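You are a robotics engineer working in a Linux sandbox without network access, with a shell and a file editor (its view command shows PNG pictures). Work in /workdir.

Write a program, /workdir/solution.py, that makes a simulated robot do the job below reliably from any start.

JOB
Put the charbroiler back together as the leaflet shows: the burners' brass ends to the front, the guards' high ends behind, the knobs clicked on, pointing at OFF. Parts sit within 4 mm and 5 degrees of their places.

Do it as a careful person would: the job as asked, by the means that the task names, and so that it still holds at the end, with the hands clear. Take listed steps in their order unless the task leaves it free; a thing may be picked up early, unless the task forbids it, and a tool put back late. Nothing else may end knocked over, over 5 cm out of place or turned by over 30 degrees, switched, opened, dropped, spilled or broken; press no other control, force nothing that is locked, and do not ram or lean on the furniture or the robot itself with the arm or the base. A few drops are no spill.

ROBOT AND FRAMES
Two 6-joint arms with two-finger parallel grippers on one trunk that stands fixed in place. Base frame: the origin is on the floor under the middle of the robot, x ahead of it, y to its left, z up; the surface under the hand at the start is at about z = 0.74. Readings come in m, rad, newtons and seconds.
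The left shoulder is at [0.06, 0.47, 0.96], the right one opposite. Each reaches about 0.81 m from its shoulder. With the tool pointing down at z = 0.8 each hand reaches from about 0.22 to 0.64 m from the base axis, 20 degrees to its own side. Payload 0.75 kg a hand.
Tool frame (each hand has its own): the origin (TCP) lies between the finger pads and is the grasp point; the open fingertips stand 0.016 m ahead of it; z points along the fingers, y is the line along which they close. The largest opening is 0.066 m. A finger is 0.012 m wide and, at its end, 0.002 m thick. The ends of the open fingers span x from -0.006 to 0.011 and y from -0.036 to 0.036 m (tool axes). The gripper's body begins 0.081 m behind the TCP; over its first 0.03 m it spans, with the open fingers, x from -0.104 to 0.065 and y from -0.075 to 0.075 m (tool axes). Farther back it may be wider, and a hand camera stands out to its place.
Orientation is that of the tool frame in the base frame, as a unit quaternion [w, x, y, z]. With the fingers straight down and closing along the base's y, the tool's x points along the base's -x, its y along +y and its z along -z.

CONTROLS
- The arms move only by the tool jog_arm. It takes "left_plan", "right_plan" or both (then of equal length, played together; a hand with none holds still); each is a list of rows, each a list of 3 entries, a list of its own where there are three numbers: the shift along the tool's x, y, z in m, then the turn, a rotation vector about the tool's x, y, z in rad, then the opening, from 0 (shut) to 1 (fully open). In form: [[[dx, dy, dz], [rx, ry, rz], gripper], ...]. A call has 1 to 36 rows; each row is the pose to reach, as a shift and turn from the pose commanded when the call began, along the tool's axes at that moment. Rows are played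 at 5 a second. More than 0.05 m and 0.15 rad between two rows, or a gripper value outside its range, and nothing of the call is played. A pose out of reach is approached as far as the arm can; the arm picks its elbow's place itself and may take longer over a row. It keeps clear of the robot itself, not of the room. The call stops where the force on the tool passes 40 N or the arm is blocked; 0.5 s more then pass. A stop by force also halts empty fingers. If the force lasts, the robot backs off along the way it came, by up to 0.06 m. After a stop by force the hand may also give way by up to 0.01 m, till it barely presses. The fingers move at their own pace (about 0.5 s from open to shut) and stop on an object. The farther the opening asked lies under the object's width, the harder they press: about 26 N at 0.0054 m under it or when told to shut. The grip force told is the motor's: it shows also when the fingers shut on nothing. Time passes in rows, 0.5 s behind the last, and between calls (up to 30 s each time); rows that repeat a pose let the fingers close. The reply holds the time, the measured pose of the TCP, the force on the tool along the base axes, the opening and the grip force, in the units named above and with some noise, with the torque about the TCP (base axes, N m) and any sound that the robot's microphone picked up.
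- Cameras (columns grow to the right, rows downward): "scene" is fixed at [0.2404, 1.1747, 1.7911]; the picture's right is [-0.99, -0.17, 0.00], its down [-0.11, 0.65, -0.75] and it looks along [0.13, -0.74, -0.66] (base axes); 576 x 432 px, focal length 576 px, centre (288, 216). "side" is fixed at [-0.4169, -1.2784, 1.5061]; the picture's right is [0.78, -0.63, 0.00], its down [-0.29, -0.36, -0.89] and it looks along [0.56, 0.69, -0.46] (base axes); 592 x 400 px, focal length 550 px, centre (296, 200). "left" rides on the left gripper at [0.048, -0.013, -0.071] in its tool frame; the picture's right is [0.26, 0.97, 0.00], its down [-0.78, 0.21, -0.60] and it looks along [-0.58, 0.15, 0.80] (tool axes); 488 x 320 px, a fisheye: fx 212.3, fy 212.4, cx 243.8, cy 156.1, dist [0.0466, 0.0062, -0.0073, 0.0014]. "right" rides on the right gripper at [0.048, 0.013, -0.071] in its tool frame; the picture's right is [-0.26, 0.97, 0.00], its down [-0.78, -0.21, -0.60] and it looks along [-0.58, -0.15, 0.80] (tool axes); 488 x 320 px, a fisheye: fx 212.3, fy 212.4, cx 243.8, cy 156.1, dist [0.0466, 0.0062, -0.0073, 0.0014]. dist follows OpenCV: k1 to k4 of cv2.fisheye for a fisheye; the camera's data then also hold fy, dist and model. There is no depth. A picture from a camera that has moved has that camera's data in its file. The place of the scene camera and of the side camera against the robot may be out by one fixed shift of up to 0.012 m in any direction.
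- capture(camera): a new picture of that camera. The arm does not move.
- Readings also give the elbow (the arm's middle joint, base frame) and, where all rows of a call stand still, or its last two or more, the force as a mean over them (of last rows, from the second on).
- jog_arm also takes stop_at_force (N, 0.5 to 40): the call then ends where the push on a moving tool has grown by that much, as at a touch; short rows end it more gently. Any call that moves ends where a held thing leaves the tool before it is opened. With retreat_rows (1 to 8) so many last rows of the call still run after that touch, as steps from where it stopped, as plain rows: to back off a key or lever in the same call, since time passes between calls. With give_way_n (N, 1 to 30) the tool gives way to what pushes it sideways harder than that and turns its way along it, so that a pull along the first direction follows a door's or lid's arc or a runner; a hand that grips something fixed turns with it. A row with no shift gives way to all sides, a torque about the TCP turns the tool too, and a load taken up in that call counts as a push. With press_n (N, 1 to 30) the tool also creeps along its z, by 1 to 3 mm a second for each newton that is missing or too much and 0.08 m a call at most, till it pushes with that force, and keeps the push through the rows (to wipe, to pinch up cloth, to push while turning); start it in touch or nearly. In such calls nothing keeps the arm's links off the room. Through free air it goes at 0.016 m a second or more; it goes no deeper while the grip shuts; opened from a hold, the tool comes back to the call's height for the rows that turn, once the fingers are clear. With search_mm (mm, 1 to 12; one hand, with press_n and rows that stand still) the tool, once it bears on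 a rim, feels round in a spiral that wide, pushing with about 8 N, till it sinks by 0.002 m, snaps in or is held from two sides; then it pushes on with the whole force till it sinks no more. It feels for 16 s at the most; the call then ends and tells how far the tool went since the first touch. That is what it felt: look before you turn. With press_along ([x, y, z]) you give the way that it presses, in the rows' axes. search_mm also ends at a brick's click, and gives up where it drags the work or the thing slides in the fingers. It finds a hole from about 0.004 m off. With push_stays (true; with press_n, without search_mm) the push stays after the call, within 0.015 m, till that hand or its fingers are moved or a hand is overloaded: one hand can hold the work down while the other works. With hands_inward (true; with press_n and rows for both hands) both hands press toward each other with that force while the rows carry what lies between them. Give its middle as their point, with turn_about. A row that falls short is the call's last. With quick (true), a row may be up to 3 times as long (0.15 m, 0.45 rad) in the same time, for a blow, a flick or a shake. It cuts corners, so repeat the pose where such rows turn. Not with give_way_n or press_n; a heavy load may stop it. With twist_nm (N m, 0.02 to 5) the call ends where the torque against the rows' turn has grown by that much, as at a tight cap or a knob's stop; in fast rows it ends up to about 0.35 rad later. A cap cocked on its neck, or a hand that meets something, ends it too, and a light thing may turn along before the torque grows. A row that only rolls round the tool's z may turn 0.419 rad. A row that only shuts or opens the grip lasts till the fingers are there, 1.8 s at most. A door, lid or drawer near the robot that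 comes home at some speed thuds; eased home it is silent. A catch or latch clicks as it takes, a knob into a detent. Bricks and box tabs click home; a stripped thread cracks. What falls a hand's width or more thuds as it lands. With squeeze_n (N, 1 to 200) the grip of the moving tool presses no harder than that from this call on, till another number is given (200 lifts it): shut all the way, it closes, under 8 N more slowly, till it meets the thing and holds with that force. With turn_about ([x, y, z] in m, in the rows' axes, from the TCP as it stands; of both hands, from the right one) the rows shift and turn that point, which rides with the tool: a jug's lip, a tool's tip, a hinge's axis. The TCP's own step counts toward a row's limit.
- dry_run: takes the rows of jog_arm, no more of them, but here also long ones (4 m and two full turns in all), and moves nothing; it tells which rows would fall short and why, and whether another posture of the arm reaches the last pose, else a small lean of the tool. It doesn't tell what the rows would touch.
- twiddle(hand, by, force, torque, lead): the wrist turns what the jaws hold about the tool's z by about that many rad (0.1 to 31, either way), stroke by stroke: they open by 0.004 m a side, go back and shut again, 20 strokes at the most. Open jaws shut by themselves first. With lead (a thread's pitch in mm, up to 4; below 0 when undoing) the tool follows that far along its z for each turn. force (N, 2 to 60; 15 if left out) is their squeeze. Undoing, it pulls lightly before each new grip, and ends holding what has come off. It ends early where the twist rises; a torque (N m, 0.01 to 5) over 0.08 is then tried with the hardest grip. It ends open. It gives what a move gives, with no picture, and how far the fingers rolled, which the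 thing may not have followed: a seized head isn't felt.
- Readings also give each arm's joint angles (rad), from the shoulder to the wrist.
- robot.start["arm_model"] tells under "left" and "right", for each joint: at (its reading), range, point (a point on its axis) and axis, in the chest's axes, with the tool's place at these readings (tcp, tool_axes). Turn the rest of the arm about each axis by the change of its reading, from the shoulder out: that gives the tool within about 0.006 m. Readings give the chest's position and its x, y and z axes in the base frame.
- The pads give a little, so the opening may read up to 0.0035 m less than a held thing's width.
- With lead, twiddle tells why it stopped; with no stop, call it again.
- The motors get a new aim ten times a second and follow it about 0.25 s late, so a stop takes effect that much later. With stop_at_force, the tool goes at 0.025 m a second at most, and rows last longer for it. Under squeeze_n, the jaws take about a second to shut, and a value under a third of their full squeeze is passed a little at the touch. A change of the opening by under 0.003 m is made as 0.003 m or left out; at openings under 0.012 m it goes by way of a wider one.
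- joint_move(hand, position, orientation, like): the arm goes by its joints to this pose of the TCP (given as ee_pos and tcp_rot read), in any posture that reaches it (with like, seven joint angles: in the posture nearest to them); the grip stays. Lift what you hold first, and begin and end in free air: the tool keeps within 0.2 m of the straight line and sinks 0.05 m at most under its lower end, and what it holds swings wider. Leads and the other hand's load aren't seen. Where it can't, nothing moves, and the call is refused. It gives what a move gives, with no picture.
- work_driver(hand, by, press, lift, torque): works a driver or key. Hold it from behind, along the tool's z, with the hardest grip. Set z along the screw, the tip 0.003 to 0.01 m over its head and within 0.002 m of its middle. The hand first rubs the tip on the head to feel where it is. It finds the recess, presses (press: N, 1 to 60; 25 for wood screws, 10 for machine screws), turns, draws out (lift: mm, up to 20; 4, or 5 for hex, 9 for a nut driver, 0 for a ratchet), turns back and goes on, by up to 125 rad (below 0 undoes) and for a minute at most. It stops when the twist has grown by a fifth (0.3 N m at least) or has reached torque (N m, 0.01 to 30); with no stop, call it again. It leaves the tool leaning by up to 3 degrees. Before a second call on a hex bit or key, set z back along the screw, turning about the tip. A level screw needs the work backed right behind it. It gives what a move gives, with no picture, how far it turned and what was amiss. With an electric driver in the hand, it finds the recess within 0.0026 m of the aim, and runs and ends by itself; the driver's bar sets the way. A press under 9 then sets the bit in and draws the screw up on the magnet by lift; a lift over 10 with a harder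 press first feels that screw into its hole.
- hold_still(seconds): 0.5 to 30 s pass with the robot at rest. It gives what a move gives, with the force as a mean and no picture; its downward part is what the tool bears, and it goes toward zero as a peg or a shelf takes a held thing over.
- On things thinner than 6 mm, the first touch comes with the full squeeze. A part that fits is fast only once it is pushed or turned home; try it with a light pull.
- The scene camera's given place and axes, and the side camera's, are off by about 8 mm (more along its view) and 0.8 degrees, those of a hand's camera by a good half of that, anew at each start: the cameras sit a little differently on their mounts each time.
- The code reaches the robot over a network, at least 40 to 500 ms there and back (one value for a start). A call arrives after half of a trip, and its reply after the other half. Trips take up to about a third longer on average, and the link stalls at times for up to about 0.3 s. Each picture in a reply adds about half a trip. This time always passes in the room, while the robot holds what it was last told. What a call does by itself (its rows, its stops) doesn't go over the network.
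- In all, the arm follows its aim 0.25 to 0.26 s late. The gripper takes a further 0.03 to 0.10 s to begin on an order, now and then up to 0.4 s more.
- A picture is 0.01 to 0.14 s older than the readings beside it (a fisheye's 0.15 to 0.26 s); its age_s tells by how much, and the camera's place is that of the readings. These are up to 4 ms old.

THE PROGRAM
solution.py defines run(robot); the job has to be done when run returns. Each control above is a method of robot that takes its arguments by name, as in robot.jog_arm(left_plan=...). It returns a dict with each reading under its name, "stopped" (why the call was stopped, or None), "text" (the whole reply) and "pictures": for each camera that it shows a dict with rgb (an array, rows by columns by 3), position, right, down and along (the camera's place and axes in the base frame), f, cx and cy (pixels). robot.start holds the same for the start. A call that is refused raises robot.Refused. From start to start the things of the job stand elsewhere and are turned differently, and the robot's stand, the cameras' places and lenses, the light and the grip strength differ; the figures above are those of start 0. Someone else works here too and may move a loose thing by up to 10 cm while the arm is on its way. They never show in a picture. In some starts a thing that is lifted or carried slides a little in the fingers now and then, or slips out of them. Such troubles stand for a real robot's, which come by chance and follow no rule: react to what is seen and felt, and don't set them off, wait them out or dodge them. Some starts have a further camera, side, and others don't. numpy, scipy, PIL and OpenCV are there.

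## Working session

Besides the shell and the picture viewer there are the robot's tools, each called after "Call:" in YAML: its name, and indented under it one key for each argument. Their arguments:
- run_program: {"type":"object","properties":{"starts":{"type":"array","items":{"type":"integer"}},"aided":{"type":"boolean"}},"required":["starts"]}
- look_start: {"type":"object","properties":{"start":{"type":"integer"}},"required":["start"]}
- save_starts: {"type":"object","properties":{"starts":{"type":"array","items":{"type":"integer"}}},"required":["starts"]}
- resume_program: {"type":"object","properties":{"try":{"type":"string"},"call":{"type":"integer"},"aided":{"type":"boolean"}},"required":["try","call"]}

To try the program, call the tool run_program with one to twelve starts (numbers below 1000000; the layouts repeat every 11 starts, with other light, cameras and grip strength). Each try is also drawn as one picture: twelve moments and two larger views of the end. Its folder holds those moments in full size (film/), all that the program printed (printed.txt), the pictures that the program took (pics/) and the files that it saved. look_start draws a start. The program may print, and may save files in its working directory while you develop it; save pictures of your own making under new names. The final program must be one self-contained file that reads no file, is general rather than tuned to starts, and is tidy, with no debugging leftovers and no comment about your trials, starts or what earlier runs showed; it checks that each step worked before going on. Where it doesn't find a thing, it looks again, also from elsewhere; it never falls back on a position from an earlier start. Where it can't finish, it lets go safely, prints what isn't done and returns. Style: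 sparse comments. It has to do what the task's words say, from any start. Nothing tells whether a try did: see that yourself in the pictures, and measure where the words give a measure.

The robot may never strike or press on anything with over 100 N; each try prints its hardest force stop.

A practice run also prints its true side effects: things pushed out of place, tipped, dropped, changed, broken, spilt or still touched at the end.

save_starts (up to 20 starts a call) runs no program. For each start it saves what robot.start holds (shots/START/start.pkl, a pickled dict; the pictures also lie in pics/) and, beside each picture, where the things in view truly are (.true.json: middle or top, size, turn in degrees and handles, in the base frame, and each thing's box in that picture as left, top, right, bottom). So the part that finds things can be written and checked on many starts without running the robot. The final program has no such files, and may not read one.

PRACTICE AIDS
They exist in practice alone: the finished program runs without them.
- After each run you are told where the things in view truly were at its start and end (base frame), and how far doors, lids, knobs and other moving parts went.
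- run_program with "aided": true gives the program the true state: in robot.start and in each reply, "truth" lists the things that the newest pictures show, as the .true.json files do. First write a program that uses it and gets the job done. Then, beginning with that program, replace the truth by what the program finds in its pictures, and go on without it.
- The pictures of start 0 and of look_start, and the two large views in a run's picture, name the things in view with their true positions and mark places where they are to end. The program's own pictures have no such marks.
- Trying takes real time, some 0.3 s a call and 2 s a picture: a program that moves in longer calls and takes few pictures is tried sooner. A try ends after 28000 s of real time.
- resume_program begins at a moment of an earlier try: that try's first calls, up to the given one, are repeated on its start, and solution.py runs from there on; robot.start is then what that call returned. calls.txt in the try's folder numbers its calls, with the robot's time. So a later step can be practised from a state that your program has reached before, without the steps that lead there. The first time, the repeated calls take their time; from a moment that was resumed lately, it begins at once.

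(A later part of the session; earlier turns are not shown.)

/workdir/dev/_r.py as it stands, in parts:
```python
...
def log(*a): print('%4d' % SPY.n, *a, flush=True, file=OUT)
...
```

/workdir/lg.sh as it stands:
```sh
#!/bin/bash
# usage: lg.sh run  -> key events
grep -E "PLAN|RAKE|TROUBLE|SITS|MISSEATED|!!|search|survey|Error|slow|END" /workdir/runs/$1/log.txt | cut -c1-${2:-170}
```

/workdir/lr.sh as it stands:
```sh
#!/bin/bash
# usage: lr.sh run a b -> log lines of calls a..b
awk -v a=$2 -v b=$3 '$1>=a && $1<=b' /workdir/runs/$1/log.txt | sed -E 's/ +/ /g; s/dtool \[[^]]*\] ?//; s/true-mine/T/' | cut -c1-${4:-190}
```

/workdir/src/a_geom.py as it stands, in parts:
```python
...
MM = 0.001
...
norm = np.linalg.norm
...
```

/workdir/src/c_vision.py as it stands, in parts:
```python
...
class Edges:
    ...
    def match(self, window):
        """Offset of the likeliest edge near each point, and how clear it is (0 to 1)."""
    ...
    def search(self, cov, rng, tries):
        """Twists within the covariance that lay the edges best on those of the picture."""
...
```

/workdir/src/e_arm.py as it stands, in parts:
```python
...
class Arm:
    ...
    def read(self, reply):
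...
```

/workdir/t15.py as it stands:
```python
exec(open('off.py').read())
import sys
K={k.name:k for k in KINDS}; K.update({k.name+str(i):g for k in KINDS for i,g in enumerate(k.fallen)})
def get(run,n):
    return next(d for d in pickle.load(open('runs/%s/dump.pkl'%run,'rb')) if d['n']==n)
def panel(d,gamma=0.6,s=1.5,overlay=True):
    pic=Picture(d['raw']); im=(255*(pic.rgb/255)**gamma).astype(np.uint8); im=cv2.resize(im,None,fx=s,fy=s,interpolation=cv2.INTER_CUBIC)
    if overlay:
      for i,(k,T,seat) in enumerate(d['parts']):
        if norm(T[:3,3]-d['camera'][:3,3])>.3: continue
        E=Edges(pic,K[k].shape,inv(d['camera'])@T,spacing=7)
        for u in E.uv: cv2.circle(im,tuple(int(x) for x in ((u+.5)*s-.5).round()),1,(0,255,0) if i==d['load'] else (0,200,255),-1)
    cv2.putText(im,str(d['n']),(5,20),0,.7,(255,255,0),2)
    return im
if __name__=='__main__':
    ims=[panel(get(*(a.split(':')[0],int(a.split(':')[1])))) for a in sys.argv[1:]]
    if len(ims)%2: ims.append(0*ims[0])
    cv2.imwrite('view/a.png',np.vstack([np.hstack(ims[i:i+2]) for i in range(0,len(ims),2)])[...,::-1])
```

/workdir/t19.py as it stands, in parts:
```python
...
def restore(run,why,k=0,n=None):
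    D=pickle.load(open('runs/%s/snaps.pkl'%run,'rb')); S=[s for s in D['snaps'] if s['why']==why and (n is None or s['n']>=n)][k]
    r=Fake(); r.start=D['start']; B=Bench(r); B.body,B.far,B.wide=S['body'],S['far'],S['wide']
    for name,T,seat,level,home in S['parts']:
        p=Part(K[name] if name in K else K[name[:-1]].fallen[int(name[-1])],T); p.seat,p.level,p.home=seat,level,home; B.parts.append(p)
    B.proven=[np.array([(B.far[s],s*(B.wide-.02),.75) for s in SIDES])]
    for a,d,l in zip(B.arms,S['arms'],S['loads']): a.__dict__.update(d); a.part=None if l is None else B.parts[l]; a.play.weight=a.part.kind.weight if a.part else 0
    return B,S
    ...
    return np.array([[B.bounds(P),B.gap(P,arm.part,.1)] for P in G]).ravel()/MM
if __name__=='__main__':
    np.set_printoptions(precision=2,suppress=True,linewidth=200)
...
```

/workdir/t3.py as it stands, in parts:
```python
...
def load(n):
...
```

```bash
cd /workdir; ./lr.sh 048_start94 253 312 170 | grep -v creep | grep -v "^.* look body.*[0-9] *$" | head -50; ./lr.sh 048_start94 376 430 170 | grep -v creep | head -50; python3 t15.py 048_start94:269 048_start94:283 048_start94:297 048_start94:399
```

```text
 253 !! jog_arm stopped in row 11 (left hand): the held thing left the tool; the commanded pose is now the measured one left joints allow a turn about the tool's z of: [4
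 253 TROUBLE a radiant slipped out of the fingers
 266 search 1 found; missing {} [('radiant', array([345., 323.]), 'T [-3.7 3.3 -1.4] yaw 0.0')]
 266 search near [('radiant', array([345., 323., 740.]), True, 'T [-3.7 3.3 -1.4] yaw 0.0')]
 266 PLAN radiant [345. 323. 740.] cost 3.8 1.4s seat 0 l p16 r0 o-0 w52 t0 z0 op6.9 h50 | l p16 r0 o-0 w52 t0 z0 op5.0 h50 | r p-16 r0 o0 w52 t0 z0 op5.0 h50 | r p-16 r0
 269 measure radiant True n243 s0.44 d [15.8 -1.9 0. 0. 0. 0.2] T [-19.5 5.3 -1.4] yaw -0.2
 269 PLAN radiant [354. 337. 740.] cost 3.8 1.5s seat 0 l p16 r0 o-0 w52 t0 z0 op6.9 h50 | l p16 r0 o-0 w52 t0 z0 op5.0 h50 | r p-16 r0 o0 w52 t0 z0 op5.0 h50 | r p-16 r0
 272 measure radiant True n260 s0.44 d [-1. -0.1 0. 0. 0. -0. ] T [-18.5 5.4 -1.4] yaw -0.2
 274 measure radiant True n267 s0.44 d [ 1.4 -0.3 0. 0. 0. -0. ] T [-19.9 5.6 -1.4] yaw -0.2
 279 TROUBLE the fingers did not get down beside a radiant
 280 PLAN radiant [354. 337. 740.] cost 3.9 0.9s seat 0 l p16 r0 o0 w52 t0 z0 op6.9 h50 | l p16 r0 o0 w52 t0 z0 op5.0 h50 | r p-16 r0 o-0 w52 t0 z0 op5.0 h50 | r p-16 r0 
 283 measure radiant True n144 s0.59 d [-99.7 -3. 0. 0. 0. -0.1] true: none near
 283 TROUBLE a radiant is not where it was seen
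 294 search 1 found; missing {} [('radiant', array([345., 320.]), 'T [-0.1 2.6 -1.4] yaw 0.3')]
 294 search near [('radiant', array([345., 320., 740.]), True, 'T [-0.1 2.6 -1.4] yaw 0.3')]
 294 PLAN radiant [345. 320. 740.] cost 4.0 0.9s seat 0 l p-8 r0 o0 w52 t0 z0 op6.9 h50 | l p-8 r0 o0 w52 t0 z0 op5.0 h50 | r p-16 r0 o-0 w52 t0 z0 op5.0 h50 | r p-16 r0 
 297 measure radiant True n213 s0.45 d [-0.7 6.9 0. 0. 0. 0.6] T [ 0.5 -4.3 -1.4] yaw -0.3
 297 PLAN radiant [339. 323. 740.] cost 4.0 1.4s seat 0 l p-8 r0 o0 w52 t0 z0 op6.9 h50 | l p-8 r0 o0 w52 t0 z0 op5.0 h50 | r p-16 r0 o-0 w52 t0 z0 op5.0 h50 | r p-16 r0 
 300 measure radiant False n186 s0.35 d [0. 0. 0. 0. 0. 0.] T [ 0.5 -4.3 -1.4] yaw -0.3
 300 TROUBLE a radiant is not where it was seen
 311 search 1 found; missing {} [('radiant', array([345., 321.]), 'T [-0.3 2.6 -1.4] yaw 0.4')]
 311 search near [('radiant', array([345., 321., 740.]), True, 'T [-0.3 2.6 -1.4] yaw 0.4')]
 311 PLAN radiant [345. 321. 740.] cost 4.3 1.2s seat 0 l p-24 r0 o-13 w52 t0 z0 op6.9 h50 | l p-24 r0 o-13 w52 t0 z0 op6.9 h50 | r p-16 r0 o0 w52 t0 z0 op5.0 h50 | r p-1
 381 look body n825 s0.56 
 381 measure radiant True n149 s0.40 d [ -1.3 -10.1 0. 0. 0. -0.1] T [ 6.7 7.9 -1. ] yaw 0.1
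 381 PLAN radiant [309. -17. 820.] cost 1.1 0.6s seat 0 r p-16 r0 o0 w52 t0 z0 op6.9 h50 | r p-16 r0 o0 w52 t7 z3 op3.5 h45
 385 look body n812 s0.60 
 385 measure radiant True n207 s0.51 d [-4.5 -0.6 0. 0. 0. 0. ] T [11.3 8.4 -1. ] yaw 0.1
 387 look body n734 s0.59 
 387 measure radiant True n203 s0.47 d [ 1.1 -0.3 0. 0. 0. 0.1] T [10.2 8.8 -1. ] yaw 0.1
 395 TROUBLE the fingers did not get down beside a radiant
 396 PLAN radiant [308. -13. 820.] cost 1.3 0.5s seat 0 r p16 r0 o0 w52 t0 z0 op6.9 h50 | r p16 r0 o0 w52 t7 z3 op3.5 h45
 399 look body n479 s0.62 
 399 measure radiant True n296 s0.58 d [ 1.6 -21.1 0. 0. 0. -0.1] T [ 5.6 31.9 -1. ] yaw 0.2
 399 TROUBLE a radiant is not where it was seen
 402 look body n707 s0.59 
 404 look body n447 s0.60 
 407 look body n1276 s0.49 
 409 look body n917 s0.48 
 412 look body n1271 s0.58 
 414 look body n1153 s0.55 
 416 look body n835 s0.50 
 416 search 0 found; missing {'radiant': 1} []
 416 search near [('radiant', array([283., -11., 830.]), False, 'T [-10.2 -35.5 -11.5] yaw -0.1')]
 416 PLAN radiant [283. -11. 830.] cost 1.1 0.7s seat 0 r p-16 r0 o-0 w52 t-0 z0 op6.9 h50 | r p-16 r0 o-0 w52 t-7 z3 op3.5 h45
 419 look body n734 s0.60 
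 419 measure radiant True n203 s0.47 d [-0.8 0.3 -2.4 0.3 0.5 -0. ] T [ -9.5 -35.8 -9.1] yaw -0.1
 421 look body n640 s0.56 
 421 measure radiant True n204 s0.44 d [-1.7 -0.6 -1. 0.1 0.4 0. ] T [ -7.9 -35.2 -8.1] yaw -0.1
 428 fingers 0.0 -> 6.5 F33 moved [-3.9 -3.1 -8.4 0.7 -1. -0.2]
 430 END sim 960 s cpu 220 s
```

View /workdir/view/a.png

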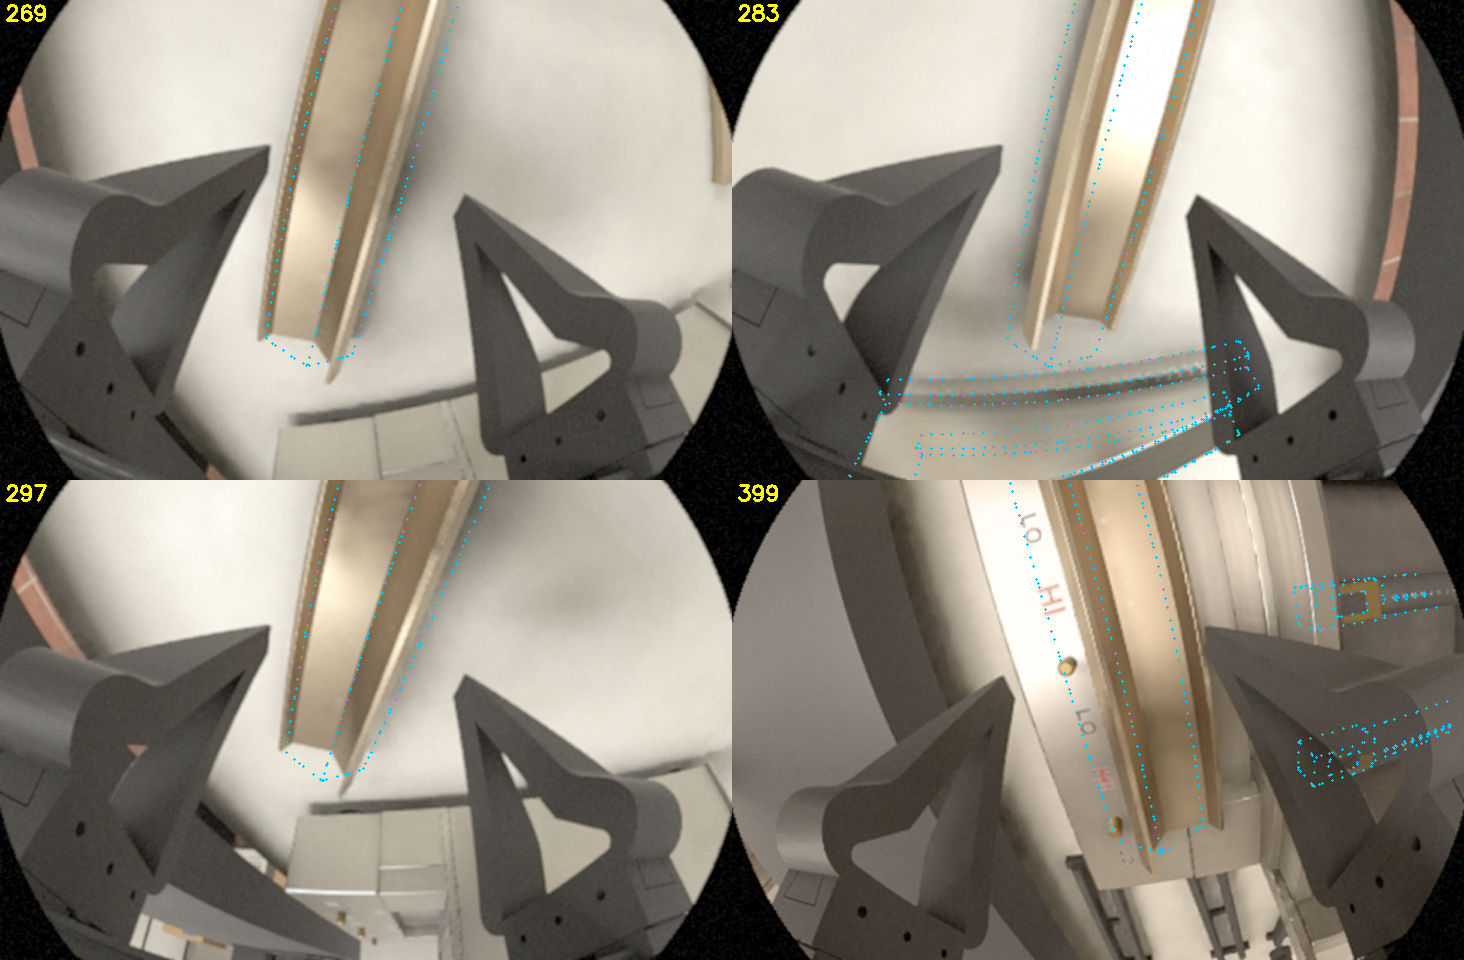

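```bash
cd /workdir; ./lg.sh 048_start93 150 | tail -22; ./lg.sh 048_start90 150 | tail -22; grep -h "left the tool" runs/04[0-8]_start*/log.txt | wc -l
```

```text
 167 TROUBLE a burner is not where it was seen
 180 search 1 found; missing {} [('burner', array([338., 395.]), 'true-mine [0.3 0.3 0. ] yaw 0.3')]
 180 search near [('burner', array([338., 395., 740.]), True, 'true-mine [0.3 0.3 0. ] yaw 0.3')]
 180 PLAN burner [214. 383. 740.] cost 12.7 11.8s seat 0 l p-7 r26 o-12 w24 t0 z0 op3.5 h122 | l p-7 r26 o-12 w24 t0 z0 op3.5 h50 | l p-31 r-14 o1 w24
 191 !! jog_arm stopped in row 24 (left hand): the held thing left the tool; the commanded pose is now the measured one left joints allow a turn about
 191 TROUBLE a burner slipped out of the fingers
 204 search 0 found; missing {'burner': 1} []
 204 search near []
 259 search 1 found; missing {} [('burner', array([197., 311.]), 'true-mine [ 0.6 -0.3  0. ] yaw 175.3')]
 259 search near [('burner', array([197., 311., 740.]), True, 'true-mine [ 0.6 -0.3  0. ] yaw 175.3')]
 259 PLAN burner [338. 395. 740.] cost 9.9 9.8s seat 0 l p16 r0 o1 w24 t0 z0 op7.0 h50 | l p16 r0 o1 w24 t0 z0 op5.0 h50 | l p-14 r-26 o-12 w24 t0 z0 
 274 PLAN burner [336. 395. 791.] cost 9.7 7.2s seat 0 l p17 r-1 o1 w24 t0 z0 op5.0 h50 | l p-14 r-26 o-12 w24 t0 z0 op3.5 h50 | l p-14 r-26 o-12 w24 
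 286 PLAN burner [310.  32. 820.] cost 7.0 5.9s seat 0 l p-21 r-26 o-0 w24 t0 z0 op3.5 h50 | l p-21 r-26 o-0 w24 t-8 z2 op7.0 h45
 303 PLAN burner [310.  33. 868.] cost 4.8 0.5s seat 0 l p-22 r-25 o-1 w24 t-8 z2 op7.0 h45
 326 SITS burner [0.3 1.1 0.  0.  0.  0.2] true-mine [-1.1  0.5  0.7] yaw -0.1
 326 PLAN burner [197. 311. 740.] cost inf 2.1s seat None 
 326 RAKE burner None []
 326 PLAN burner [197. 311. 740.] cost inf 2.1s seat None 
 326 RAKE burner None []
 326 PLAN burner [197. 311. 740.] cost inf 2.4s seat None 
 326 RAKE burner None []
 327 END sim 1025 s cpu 214 s
 333 PLAN radiant [378. -23. 820.] cost 2.4 0.7s seat 0 r p24 r0 o-13 w52 t0 z0 op3.5 h50 | r p24 r0 o-13 w52 t-7 z3 op2.5 h45
 344 PLAN radiant [380. -20. 877.] cost 1.6 0.1s seat 0 r p24 r-0 o-14 w52 t-7 z3 op2.5 h45
 367 SITS radiant [0.1 1.3 0.  0.  0.  0. ] true-mine [ 0.8  0.5 -0. ] yaw 0.0
 367 RAKE radiant (array([  0., 120.,   0.]), 0.056, False, 'roll 0') [33, 27, 18, 12, 6]
 379 PLAN radiant [573. 306. 740.] cost 5.5 0.2s seat 2 l p16 r0 o0 w52 t0 z0 op6.9 h50 | l p16 r0 o0 w52 t0 z0 op5.0 h50 | r p40 r0 o-14 w52 t0 z0 op
 392 PLAN radiant [572. 306. 791.] cost 5.3 0.2s seat 2 l p17 r0 o0 w52 t0 z0 op5.0 h50 | r p40 r0 o-14 w52 t0 z0 op3.5 h50 | r p40 r0 o-14 w52 t7 z3 
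 403 PLAN radiant [375. -25. 820.] cost 2.8 0.1s seat 2 r p40 r0 o-14 w52 t0 z0 op3.5 h50 | r p40 r0 o-14 w52 t7 z3 op6.9 h45
 417 PLAN radiant [376. -24. 874.] cost 1.2 0.2s seat 2 r p40 r-0 o-14 w52 t7 z3 op6.9 h45
 446 SITS radiant [-0.7 -1.   0.   0.   0.   0.3] true-mine [ 0.5  0.2 -0. ] yaw -0.3
 446 PLAN grate [ 329. -364.  740.] cost 2.6 0.2s seat 0 r p-32 r0 o0 w10 t0 z0 op5.0 h50 | r p-32 r0 o0 w10 t0 z0 op5.0 h26
 459 PLAN grate [ 330. -363.  792.] cost 0.0 0.1s seat 0 r p-32 r-0 o0 w10 t0 z0 op5.0 h26
 479 MISSEATED grate [ 1.9 -1.8  3.3 -1.  -0.9 -0.4] true-mine [-2.6  0.9 -2.5] yaw 0.4
 479 PLAN grate [ 568. -145.  859.] cost 3.6 0.2s seat 0 r p32 r0 o0 w10 t-0 z0 op5.0 h50 | r p32 r0 o0 w10 t0 z0 op5.0 h26
 493 PLAN grate [ 569. -148.  906.] cost 1.2 0.1s seat 0 r p30 r0 o1 w10 t0 z0 op5.0 h26
 494 !! jog_arm stopped in row 9 (right hand): the held thing left the tool; the commanded pose is now the measured one right joints allow a turn abou
 494 TROUBLE a grate slipped out of the fingers
 515 search 0 found; missing {'grate': 1} []
 515 search near []
 571 search 0 found; missing {'grate': 1} []
 571 search near []
 571 search 0 found; missing {'grate': 1} []
 572 END sim 1524 s cpu 399 s
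27
```

View /workdir/runs/048_start90/film.png

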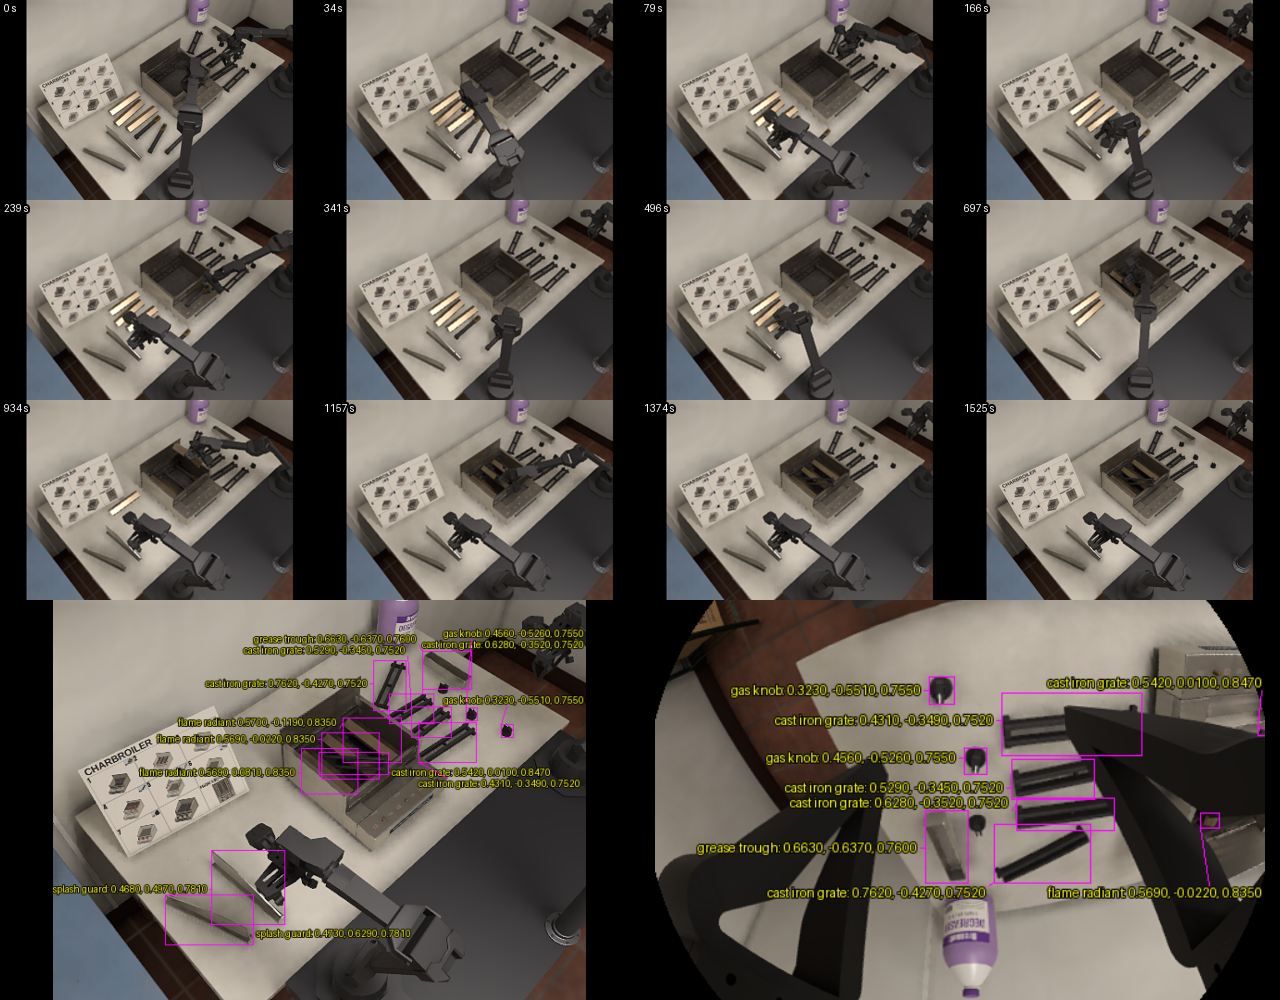

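```bash
cd /workdir; cat > t67.py <<'E'
exec(open('t19.py').read().split("if __name__=='__main__':")[0])
import glob,re
np.set_printoptions(precision=0,suppress=True,linewidth=200)
for f in sorted(glob.glob('runs/0[34][0-9]_start*/log.txt')):
    run=f.split('/')[1]
    if run<'033': continue
    L=open(f).read().split('\n')
    try: S=pickle.load(open('runs/%s/snaps.pkl'%run,'rb'))['snaps']
    except Exception: continue
    for i,l in enumerate(L):
        m=re.match(r' *(\d+) TROUBLE a (\w+) slipped out',l)
        if not m: continue
        n=int(m[1]); s=[s for s in S if s['why']=='trouble' and s['n']==n]
        if not s: continue
        s=s[0]; p=s['parts'][s['lost']]; r=s['rested'][s['lost']] if 'rested' in s else p[4] if p[4] is not None else p[1]
        row=re.search(r'row (\d+)',' '.join(L[i-2:i]))
        after=[x for x in L[i+1:] if 'search near' in x or 'END' in x]
        res=next((x for x in after if 'search near [(' in x),after[-1]) if 'search near [(' in ' '.join(after[:2]) else 'NOT FOUND'
        res=re.sub(r"\s+"," ",res); res=re.sub(r".*array|true-mine|'|\)\]","",res)
        print(run[:3],run[9:],n,m[2],'row',row and row[1],'at',p[1][:3,3]/MM,'up %.0f away %.0f'%((p[1]-r)[2,3]/MM,norm((p[1]-r)[:2,3])/MM),'->',res[:62])
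E
python3 t67.py
```

```text
035 59 192 burner row 9 at [437. 293. 790.] up 50 away 2 -> ([446., 294., 740.]), True,  [-1. 1.4 0. ] yaw -0.5
035 62 470 radiant row 5 at [553. 223. 924.] up 184 away 0 -> ([562., 225., 740.]), True,  [-0.7 0.5 -0.4] yaw 0.0
039 63 490 grate row 6 at [ 511. -304.  766.] up 26 away 6 -> ([ 509., -307., 740.]), True,  [0.8 0.6 0.2] yaw -0.4
039 63 739 guard row 5 at [526. 518. 775.] up 35 away 3 -> ([523., 517., 740.]), True,  [-1.1 -0.4 -0.1] yaw 0.1
041 71 725 guard row 6 at [314.  31. 855.] up 36 away 5 -> ([312., 27., 820.]), True,  [ 1.2 -1.5 0.4] yaw 0.4
042 75 86 burner row 1 at [251. 313. 759.] up 19 away 7 -> ([245., 314., 740.]), True,  [-1.4 -0.9 0. ] yaw 0.1
042 75 172 burner row 5 at [313.  28. 867.] up 127 away 294 -> NOT FOUND
044 82 625 grate row 7 at [ 454. -332.  792.] up 52 away 4 -> ([ 450., -332., 740.]), True,  [-0.1 -0.2 0.2] yaw -0.4
044 84 125 burner row 23 at [361. -84. 875.] up 135 away 322 -> ([375., -81., 820.]), True,  [-1.3 0.5 0.5] yaw 0.5
044 86 122 burner row 4 at [318.  27. 839.] up 19 away 7 -> ([311., 29., 820.]), True,  [0.4 0.2 0.5] yaw 0.4
045 84 17 guard row None at [465. 458. 755.] up 15 away 2 -> ([469., 411., 744.]), False,  [ -0.6 -11.6 -2. ] yaw -0.2
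046 84 16 guard row None at [462. 458. 752.] up 12 away 2 -> ([457., 515., 740.]), True,  [-0.2 -7. -5.1] yaw -179.6
047 82 18 guard row None at [460. 552. 755.] up 15 away 3 -> ([474., 612., 743.]), False,  [-0.6 -8.8 -8.2] yaw -0.7
047 82 70 guard row 7 at [483. 613. 781.] up 44 away 2 -> ([481., 607., 736.]), False,  [-1. -7.9 -1. ] yaw 179.8
048 90 313 radiant row 7 at [377. -21. 845.] up 26 away 3 -> ([378., -23., 820.]), True,  [ 0.5 -0.7 0. ] yaw 0.5
048 90 494 grate row 9 at [527.  -9. 946.] up 88 away 144 -> NOT FOUND
048 91 468 grate row 5 at [ 478. -339.  951.] up 211 away 4 -> ([ 484., -339., 740.]), True,  [-1. 0.9 0.2] yaw -0.5
048 93 191 burner row 24 at [213. 382. 860.] up 120 away 2 -> ([197., 311., 740.]), True,  [ 0.6 -0.3 0. ] yaw 175.3
048 94 253 radiant row 11 at [425. 265. 924.] up 184 away 65 -> ([345., 323., 740.]), True,  [-3.7 3.3 -1.4] yaw 0.0
048 94 323 radiant row 6 at [341. 326. 754.] up 14 away 2 -> ([333., 329., 740.]), True,  [-0.3 4.3 -1.4] yaw 0.1
048 97 497 grate row 7 at [ 443. -307.  953.] up 213 away 4 -> ([ 448., -310., 740.]), True,  [0.1 0.7 0.2] yaw 0.2
048 98 244 radiant row 5 at [481. 313. 777.] up 37 away 1 -> ([477., 313., 740.]), True,  [-1. -0. -0.4] yaw -0.1
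048 98 446 grate row 3 at [324. -47. 944.] up 125 away 6 -> ([317., -52., 820.]), True,  [-0.7 -0. 0.7] yaw -0.2
048 98 639 grate row 7 at [332.  13. 876.] up 56 away 7 -> ([328., 18., 820.]), True,  [-1.2 0.4 0.7] yaw 0.2
```

```bash
cd /workdir; cat src/e_arm.py
```

```text
# ---------------------------------------------------------------- the arms

UPPER_ARM, ELBOW_SET, FOREARM, HAND = 0.3059, 0.196, 0.3, 0.1997
LOWEST = np.array([-2.0, -1.1, ELBOW_SET + 0.3, -2.8, 0.26, -2.85])
HIGHEST = np.array([2.0, 1.265, 2.8, 2.8, 2.05, 2.85])
FAST, SLOW = 32 * MM, 5 * MM
CAMERA_MOUNT = {'left': frame((0.048, -0.0128, -0.071), rot((-0.5433, -0.4199, 1.2654))),
                'right': frame((0.048, 0.0128, -0.0702), rot((-0.4481, -0.5832, 1.7606)))}


def chain(q):
    """Tool pose from the shoulder, the elbow and wrist, and the tool's twist per joint."""
    turned = rz(q[0])
    fore = turned @ ry(q[1] + q[2])
    rolled = fore @ rz(q[3])
    R = rolled @ ry(q[4]) @ rz(q[5])
    elbow = turned @ ry(q[1] + ELBOW_SET)[:, 2] * UPPER_ARM
    wrist = elbow + fore[:, 2] * FOREARM
    axes = np.array([(0, 0, 1), turned[:, 1], turned[:, 1], fore[:, 2], rolled[:, 1], R[:, 2]])
    return frame(wrist + R[:, 2] * HAND, R), np.array([elbow, wrist]), axes


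def jacobian(q):
    T, (elbow, wrist), axes = chain(q)
    levers = T[:3, 3] - np.array([0 * elbow, 0 * elbow, elbow, wrist, wrist, wrist])
    return np.c_[np.cross(axes, levers) @ T[:3, :3], axes @ T[:3, :3]].T


def unchain(T):
    """Joint angles for tool poses from the shoulder; beyond reach the elbow comes out straight."""
    x, y, z = np.moveaxis(T[..., :3, 3] - T[..., :3, 2] * HAND, -1, 0)
    pan, r = np.arctan2(y, x), np.hypot(x, y)
    bend = np.arccos(np.clip((r * r + z * z - UPPER_ARM ** 2 - FOREARM ** 2) / (2 * UPPER_ARM * FOREARM), -1, 1))
    lift = np.arctan2(r, z) - np.arctan2(FOREARM * np.sin(bend), UPPER_ARM + FOREARM * np.cos(bend))
    c, s, cf, sf = np.cos(pan), np.sin(pan), np.cos(lift + bend), np.sin(lift + bend)
    rows = np.array([[c * cf, s * cf, -sf], [-s, c, 0 * c], [c * sf, s * sf, cf]])
    W = np.moveaxis(rows, (0, 1), (-2, -1)) @ T[..., :3, :3]
    return np.stack([pan, lift - ELBOW_SET, bend + ELBOW_SET, np.arctan2(W[..., 1, 2], W[..., 0, 2]),
                     np.arccos(np.clip(W[..., 2, 2], -1, 1)), np.arctan2(W[..., 2, 1], -W[..., 2, 0])], -1)


def allowed(q, slack=0.0):
    return ((q > LOWEST - slack) & (q < HIGHEST + slack)).all(-1)


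def way_out(tool):
    """The steepest way that keeps the fingers on their own sides of a part; level, if one finger is under it."""
    return unit(UP - tool[:3, 1] * tool[2, 1] if abs(tool[2, 1]) < 0.9 else tool[:3, 2] * (-1, -1, 0))


def effort(q, weight):
    """How far the shoulder must trail its command in order to rise with a load."""
    fore = q[..., 1] + q[..., 2]
    wrist = UPPER_ARM * np.sin(q[..., 1] + ELBOW_SET) + FOREARM * np.sin(fore)
    hand = HAND * (np.sin(fore) * np.cos(q[..., 4]) + np.cos(fore) * np.cos(q[..., 3]) * np.sin(q[..., 4]))
    return 0.0428 + 0.09 * (wrist - 0.45) + 0.0091 * weight * (wrist + hand)


def with_shoulder(q, angle, height):
    """The posture with the shoulder at a given angle, the wrist at a height above its own and the hand's bearing kept."""
    T, (_, wrist), _ = chain(q)
    drop = wrist[2] + height - UPPER_ARM * np.cos(angle + ELBOW_SET)
    elbow = max(np.arccos(np.clip(drop / FOREARM, -1, 1)) - angle, LOWEST[2] - 0.05)
    wrist = chain(np.r_[q[0], angle, elbow, q[3:]])[1][1]
    return unchain(frame(wrist + HAND * T[:3, 2], T[:3, :3]))


class Play:
    """How far the joints rest from their command: sag, and friction against the last motion."""
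    JERK = np.array([1.2, 2, 2.7, 3, 3, 3]) * 1e-3

    def __init__(self):
        self.values = 1e-3 * np.array([[0, 0, 0, 2.3, 0, 0], [23, 60, 6.6, 19.4, 29, 2.5], [5, 0, 4, 7, 0, 1],
                                       [0, 0, 20, 3, 0, 0], [0, 0, 20, 4, 0, 0], [0, 0, 0, 3, 0, 0]])
        doubt = 1e-3 * np.array([[2, 3, 0, 1, 2, 0], [6, 15, 1, 3, 8, 0.7], [8, 15, 3, 2, 4, 2],
                                 [3, 3, 15, 1, 1, 0], [6, 6, 15, 1, 1, 0], [3, 3, 0, 1, 1, 0]])
        self.cov = np.array([np.diag(d ** 2) for d in doubt])
        self.side, self.weight = np.zeros(6), 0.0

    def terms(self, q, side):
        far = UPPER_ARM * np.sin(q[1] + ELBOW_SET) + FOREARM * np.sin(q[1] + q[2]) - 0.45
        load = -self.weight * chain(q)[0][2, :3] @ jacobian(q)[:3]
        return np.c_[np.ones(6), np.full(6, far), load, -side, -side * far, -side * np.abs(load)]

    def offset(self, q, side):
        return (self.terms(q, side) * self.values).sum(1)

    def unsettle(self, milliradians):
        """Lets the sag drift, and the friction a little."""
        self.cov[:, 0, 0] += np.square(1e-3 * np.asarray(milliradians))
        self.cov[:, 3, 3] += np.square(0.25e-3 * np.asarray(milliradians))

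    def learn(self, q, command, sliding):
        h = self.terms(q, self.side)
        gain = np.einsum('jab,jb->ja', self.cov, h) * sliding[:, None]
        stretched = np.array([0, 1, 2, 0, 1, 0]) * 1.2e-3 / max(q[2] - ELBOW_SET, 0.2)
        total = (gain * h).sum(1) + (0.8 * self.JERK) ** 2 + stretched ** 2
        self.values += gain * ((q - command - (h * self.values).sum(1)) / total)[:, None]
        self.cov -= gain[:, :, None] * gain[:, None] / total[:, None, None]


class Halted(Exception):
    """A step did not go as planned."""


class Stuck(Halted):
    """A part cannot be found or taken."""


class Lost(Halted):
    """A part is not where it was thought to be."""

    def __init__(self, part, how):
        super().__init__(f'a {part.kind.name} {how}')
        self.part = part


class Arm:
    """One arm. q holds joint readings; tool and camera give where these truly put the hand."""
    DOUBT = np.r_[25 * MM, 25 * MM, 5 * MM, np.array([0.4, 0.4, 2, 0.8, 0.8, 2.5, 2.5, 2.5]) * DEG,
                  np.full(3, 1.2 * MM), np.full(3, 0.2 * DEG)]
    SCATTER = spread(0.6, 0.17)
    SUBSETS = np.array(list(itertools.product((False, True), repeat=6)))

    def __init__(self, robot, hand):
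        self.robot, self.hand = robot, hand
        self.side = 1 if hand == 'left' else -1
        self.shoulder = np.array([0.06, 0.47 * self.side, 0.96])
        self.mount = CAMERA_MOUNT[hand]
        self.forget()
        self.play, self.stall = Play(), 0.071
        self.hold(None)
        self.read(robot.start)
        self.grip, self.command, self.adrift = 1.0, self.reading, True

    def read(self, reply):
        value = lambda name: np.array(reply[f'{self.hand}_{name}'], float)
        turn = Rotation.from_quat(np.roll(value('tcp_rot'), -1)).as_matrix()
        self.reading, self.angles = frame(value('ee_pos') - self.shoulder, turn), value('joint angles')
        q = self.angles[[0, 1, 3, 4, 5, 6]] * (-self.side, 1, 1, -self.side, 1, -self.side)
        J, miss = jacobian(q)[:3], (inv(chain(q)[0]) @ self.reading)[:3, 3]
        self.q = q + J.T @ np.linalg.solve(J @ J.T + 0.1 * np.eye(3), miss)
        self.opening = float(value('gripper_width'))
        if self.part:
            self.part.pose = self.tool() @ self.held

    # where the hand truly is

    def forget(self):
        self.errors, self.cov, self.sights = np.zeros(17), np.diag(self.DOUBT ** 2), []
        self.local = np.zeros(6)

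    def base(self, errors):
        return frame(self.shoulder + errors[:3], rot((errors[3], errors[4], 0)))

    def modelled(self, q, errors):
        return self.base(errors) @ chain(q + errors[5:11])[0] @ self.mount @ twist(errors[11:])

    def slopes(self, q, errors):
        camera = self.modelled(q, errors)
        from_base = adjoint(inv(camera) @ self.base(errors))[:, :5]
        return np.c_[from_base, adjoint(inv(self.mount)) @ jacobian(q + errors[5:11]), np.eye(6)]

    def camera(self, q=None):
        return self.modelled(self.q if q is None else q, self.errors) @ twist(self.local)

    def tool(self, q=None):
        return self.camera(q) @ inv(self.mount)

    def joints(self, tools):
        end = self.mount @ twist(self.errors[11:]) @ twist(self.local) @ inv(self.mount)
        return unchain(inv(self.base(self.errors)) @ tools @ inv(end)) - self.errors[5:11]

    def forearm(self, q):
        elbow, wrist = carry(self.base(self.errors), chain(q + self.errors[5:11])[1])
        return np.linspace(elbow, wrist, 9)

    def camera_cov(self):
        H = self.slopes(self.q, self.errors)
        return H @ self.cov @ H.T + self.SCATTER

    def calibrate(self, camera, info):
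        """Takes in where a picture of the body has shown the camera to be."""
        noise = np.linalg.inv(info + np.linalg.inv(spread(100, 30)))
        self.sights.append((self.q, camera, np.linalg.inv(noise + self.SCATTER)))
        for _ in range(3 if len(self.sights) < 4 else 1):
            H, g = np.diag(self.DOUBT ** -2), -self.errors / self.DOUBT ** 2
            for q, seen, weight in self.sights:
                miss, J = untwist(inv(self.modelled(q, self.errors)) @ seen), self.slopes(q, self.errors)
                trust = 1 / (1 + miss @ weight @ miss / 25) if len(self.sights) > 3 else 1
                H, g = H + trust * J.T @ weight @ J, g + trust * J.T @ weight @ miss
            self.cov = np.linalg.inv(H)
            self.errors = self.errors + self.cov @ g
        self.local = 0.8 * self.SCATTER @ weight @ untwist(inv(self.modelled(self.q, self.errors)) @ camera)

    def hold(self, part, held=None, width=None):
        self.part, self.held, self.taken, self.width, self.load_support = part, held, held, width, 0.6
        self.pivot = part and PADS @ frame(R=ry(np.arctan2(-held[0, 2], -held[2, 2])))
        self.play.weight = part.kind.weight if part else 0.0
        self.play.unsettle([0, 3, 3, 1, 2, 0])

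    def slip(self):
        """How the load has moved since it was taken: about the pads, with z down."""
        return untwist(inv(self.pivot) @ self.held @ inv(self.taken) @ self.pivot)

    def slipped(self, slip):
        return self.pivot @ twist(slip) @ inv(self.pivot) @ self.taken

    def wrenched(self):
        """Whether something turns the load so hard that it pries the fingers apart."""
        return self.opening > self.width + 2.5 * MM

    # moving

    def can_lift(self, q):
        """Far out, the shoulder can hold and lower a heavy part but not raise it."""
        return effort(q, self.play.weight) < self.stall

    def rest_command(self):
        self.play.side = np.zeros(6)
        return chain(np.clip(self.q - self.play.offset(self.q, self.play.side), LOWEST, HIGHEST))[0]

    def anchor(self):
        """In free air, makes the commanded pose known again."""
        if self.adrift:
            goal = self.rest_command()
            turn = np.roll(Rotation.from_matrix(goal[:3, :3]).as_quat(), 1)
            try:
                reply = self.robot.joint_move(hand=self.hand, position=(goal[:3, 3] + self.shoulder).tolist(),
                                              orientation=turn.tolist(), like=self.angles.tolist())
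            except self.robot.Refused:
                return
            self.read(reply)
            self.command, self.adrift = goal, bool(reply['stopped'])
            self.play.unsettle([3, 8, 8, 3, 3, 3])

    def send(self, poses, **options):
        steps = [untwist(inv(self.command) @ T).tolist() for T in poses]
        reply = self.robot.jog_arm(**{self.hand + '_plan': [[s[:3], s[3:], self.grip] for s in steps]}, **options)
        self.command = poses[-1]
        self.read(reply)
        pressing = 'press_n' in options
        short = not pressing and any(words in reply['text'] for words in ('out of reach', "robot's body", 'short by'))
        if reply['stopped'] or short or pressing:
            self.command, self.adrift = self.rest_command(), True
            self.play.unsettle([5, 15, 10, 5, 5, 5])
        if self.part and ('left the tool' in str(reply['stopped']) or self.opening < max(self.width - 6 * MM, MM)):
            raise Lost(self.part, 'slipped out of the fingers')
        if short or reply['stopped'] and not pressing:
            raise Halted(f'the {self.hand} arm ' + ('was stopped' if reply['stopped'] else 'fell short'))
        return reply

    def set_fingers(self, opening):
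        self.grip = float(np.clip(opening / FULL_OPENING, 0, 1))
        self.send([self.command] * 3)

    @staticmethod
    def stride(a, b):
        """Length of a move, with turns counted as the way of a point 0.31 m out."""
        twists = np.array([jacobian(q) @ (b - a) for q in (a, (a + b) / 2, b)])
        return max(norm(twists[:, :3], axis=1).max(), 0.31 * norm(twists[:, 3:], axis=1).max(), 0.2 * np.abs(b - a).max())

    def move(self, path, pace=FAST, touching=False):
        """Takes the joints through the given angles. A joint that is to rest gets a command in the middle of its play."""
        play, rows, travel = self.play, [], 0.0
        last, q = unchain(self.command), self.q
        for goal in path:
            start, step, side = q, goal - q, np.sign(goal - q)
            eased = last + 0.8 * (play.offset(q, play.side) - play.offset(q, 0 * side))
            pace_here = pace if min(q[2], goal[2]) > ELBOW_SET + 0.6 else min(pace, FAST / 2)
            parts = int(np.ceil(self.stride(q, goal) / pace_here - 0.1)) or 1
            for share in np.arange(0 if pace < FAST and (side != play.side)[:3].any() else 1, parts + 1) / parts:
                q = start + step * share
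                command = np.where(side == 0, eased, q - play.offset(q, side))
                command[2] = max(command[2], ELBOW_SET + 0.2)
                count = int(self.stride(last, command) / (40 * MM if pace == FAST else 8 * MM)) + 1
                rows += [chain(last + (command - last) * k / count)[0] for k in range(1, count + 1)]
                last = command
            play.side, travel = side, travel + norm(step)
        play.unsettle(np.array([0.6, 1.5, 1.5, 0.8, 1.2, 0.7]) * (0.7 + 2.5 * min(travel, 1.5)))
        self.local = self.local * np.exp(-travel ** 2)
        rows.append(rows[-1])
        for first in range(0, len(rows), 36):
            self.send(rows[first:first + 36])
        if self.part and not self.adrift and side[1] < 0 and self.q[1] - q[1] > 0.012 and self.q[1] - last[1] > 0.082:
            self.stall = min(self.stall, effort(self.q, play.weight) - 0.002)
        elif pace < FAST:
            done = (self.q - start) * side
            play.learn(self.q, last, done > np.maximum(0.7 * np.abs(step), 2e-3) if touching else (side != 0) & (done > -2e-3))

    def heave(self):
        """Tries the shoulder alone where it may be too weak to rise; a rise of the whole arm would then end in a dip."""
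        if self.part and self.can_lift(self.q) and effort(self.q, self.play.weight) > self.stall - 0.008:
            self.move([self.q - (0, 0.035, 0, 0, 0, 0)], SLOW)
            if not self.can_lift(self.q):
                raise Halted(f'the {self.hand} arm cannot lift a {self.part.kind.name} here')

    def rise(self, height, tool=None):
        """Takes the hand up from a pose, as steeply as it can reach."""
        tool = self.tool() if tool is None else tool
        ways = (unit((1 - share) * way_out(tool) - share * tool[:3, 2]) for share in (0, 0.25, 0.5, 0.75, 1))
        goals = (shifted(tool, height * way) for way in ways)
        self.creep(next((goal for goal in goals if allowed(self.joints(goal), 0.05)), tool), touching=True)

    def trimmed(self, goal, point, upright):
        """Joint angles toward a tool pose; a joint stays put where moving it would do more harm than good."""
        wanted = self.joints(goal)
        if not allowed(wanted, 0.08):
            raise Halted(f'the {self.hand} arm cannot reach')
        step = wanted - self.q
        A = np.array([1, 1, upright, 0.04, 0.04, 0.1])[:, None] * adjoint(inv(frame(point)) @ goal) @ jacobian(wanted)
        best, least, strong = self.q, np.inf, self.can_lift(self.q)
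        for moving in self.SUBSETS:
            B = A[:, moving]
            change = np.zeros(6)
            change[moving] = step[moving] + np.linalg.solve(B.T @ B + 4e-4 * np.eye(moving.sum()), B.T @ A @ (step * ~moving))
            jerk = self.play.JERK * np.where(change * self.play.side > 0, 0.8, 1.0) * moving
            cost = norm(A @ (change - step)) ** 2 + norm(A * jerk) ** 2 + 4e-4 * norm(change - step) ** 2
            if cost < least and (strong or change[1] >= 0):
                best, least = self.q + change, cost
        return best

    def creep(self, goal, point=None, upright=1.0, tolerance=np.inf, touching=False):
        """A short exact move that brings a point of the hand or its load to where the goal has it."""
        point = goal[:3, 3] if point is None else point
        for _ in range(4):
            q = self.trimmed(goal, point, upright)
            if (q == self.q).all():
                return
            self.move([q], SLOW, touching)
            miss = untwist(inv(frame(point)) @ self.tool() @ inv(goal) @ frame(point))
            if norm(miss * (1, 1, upright / 2, 0.02, 0.02, 0.1)) < tolerance:
                return
```

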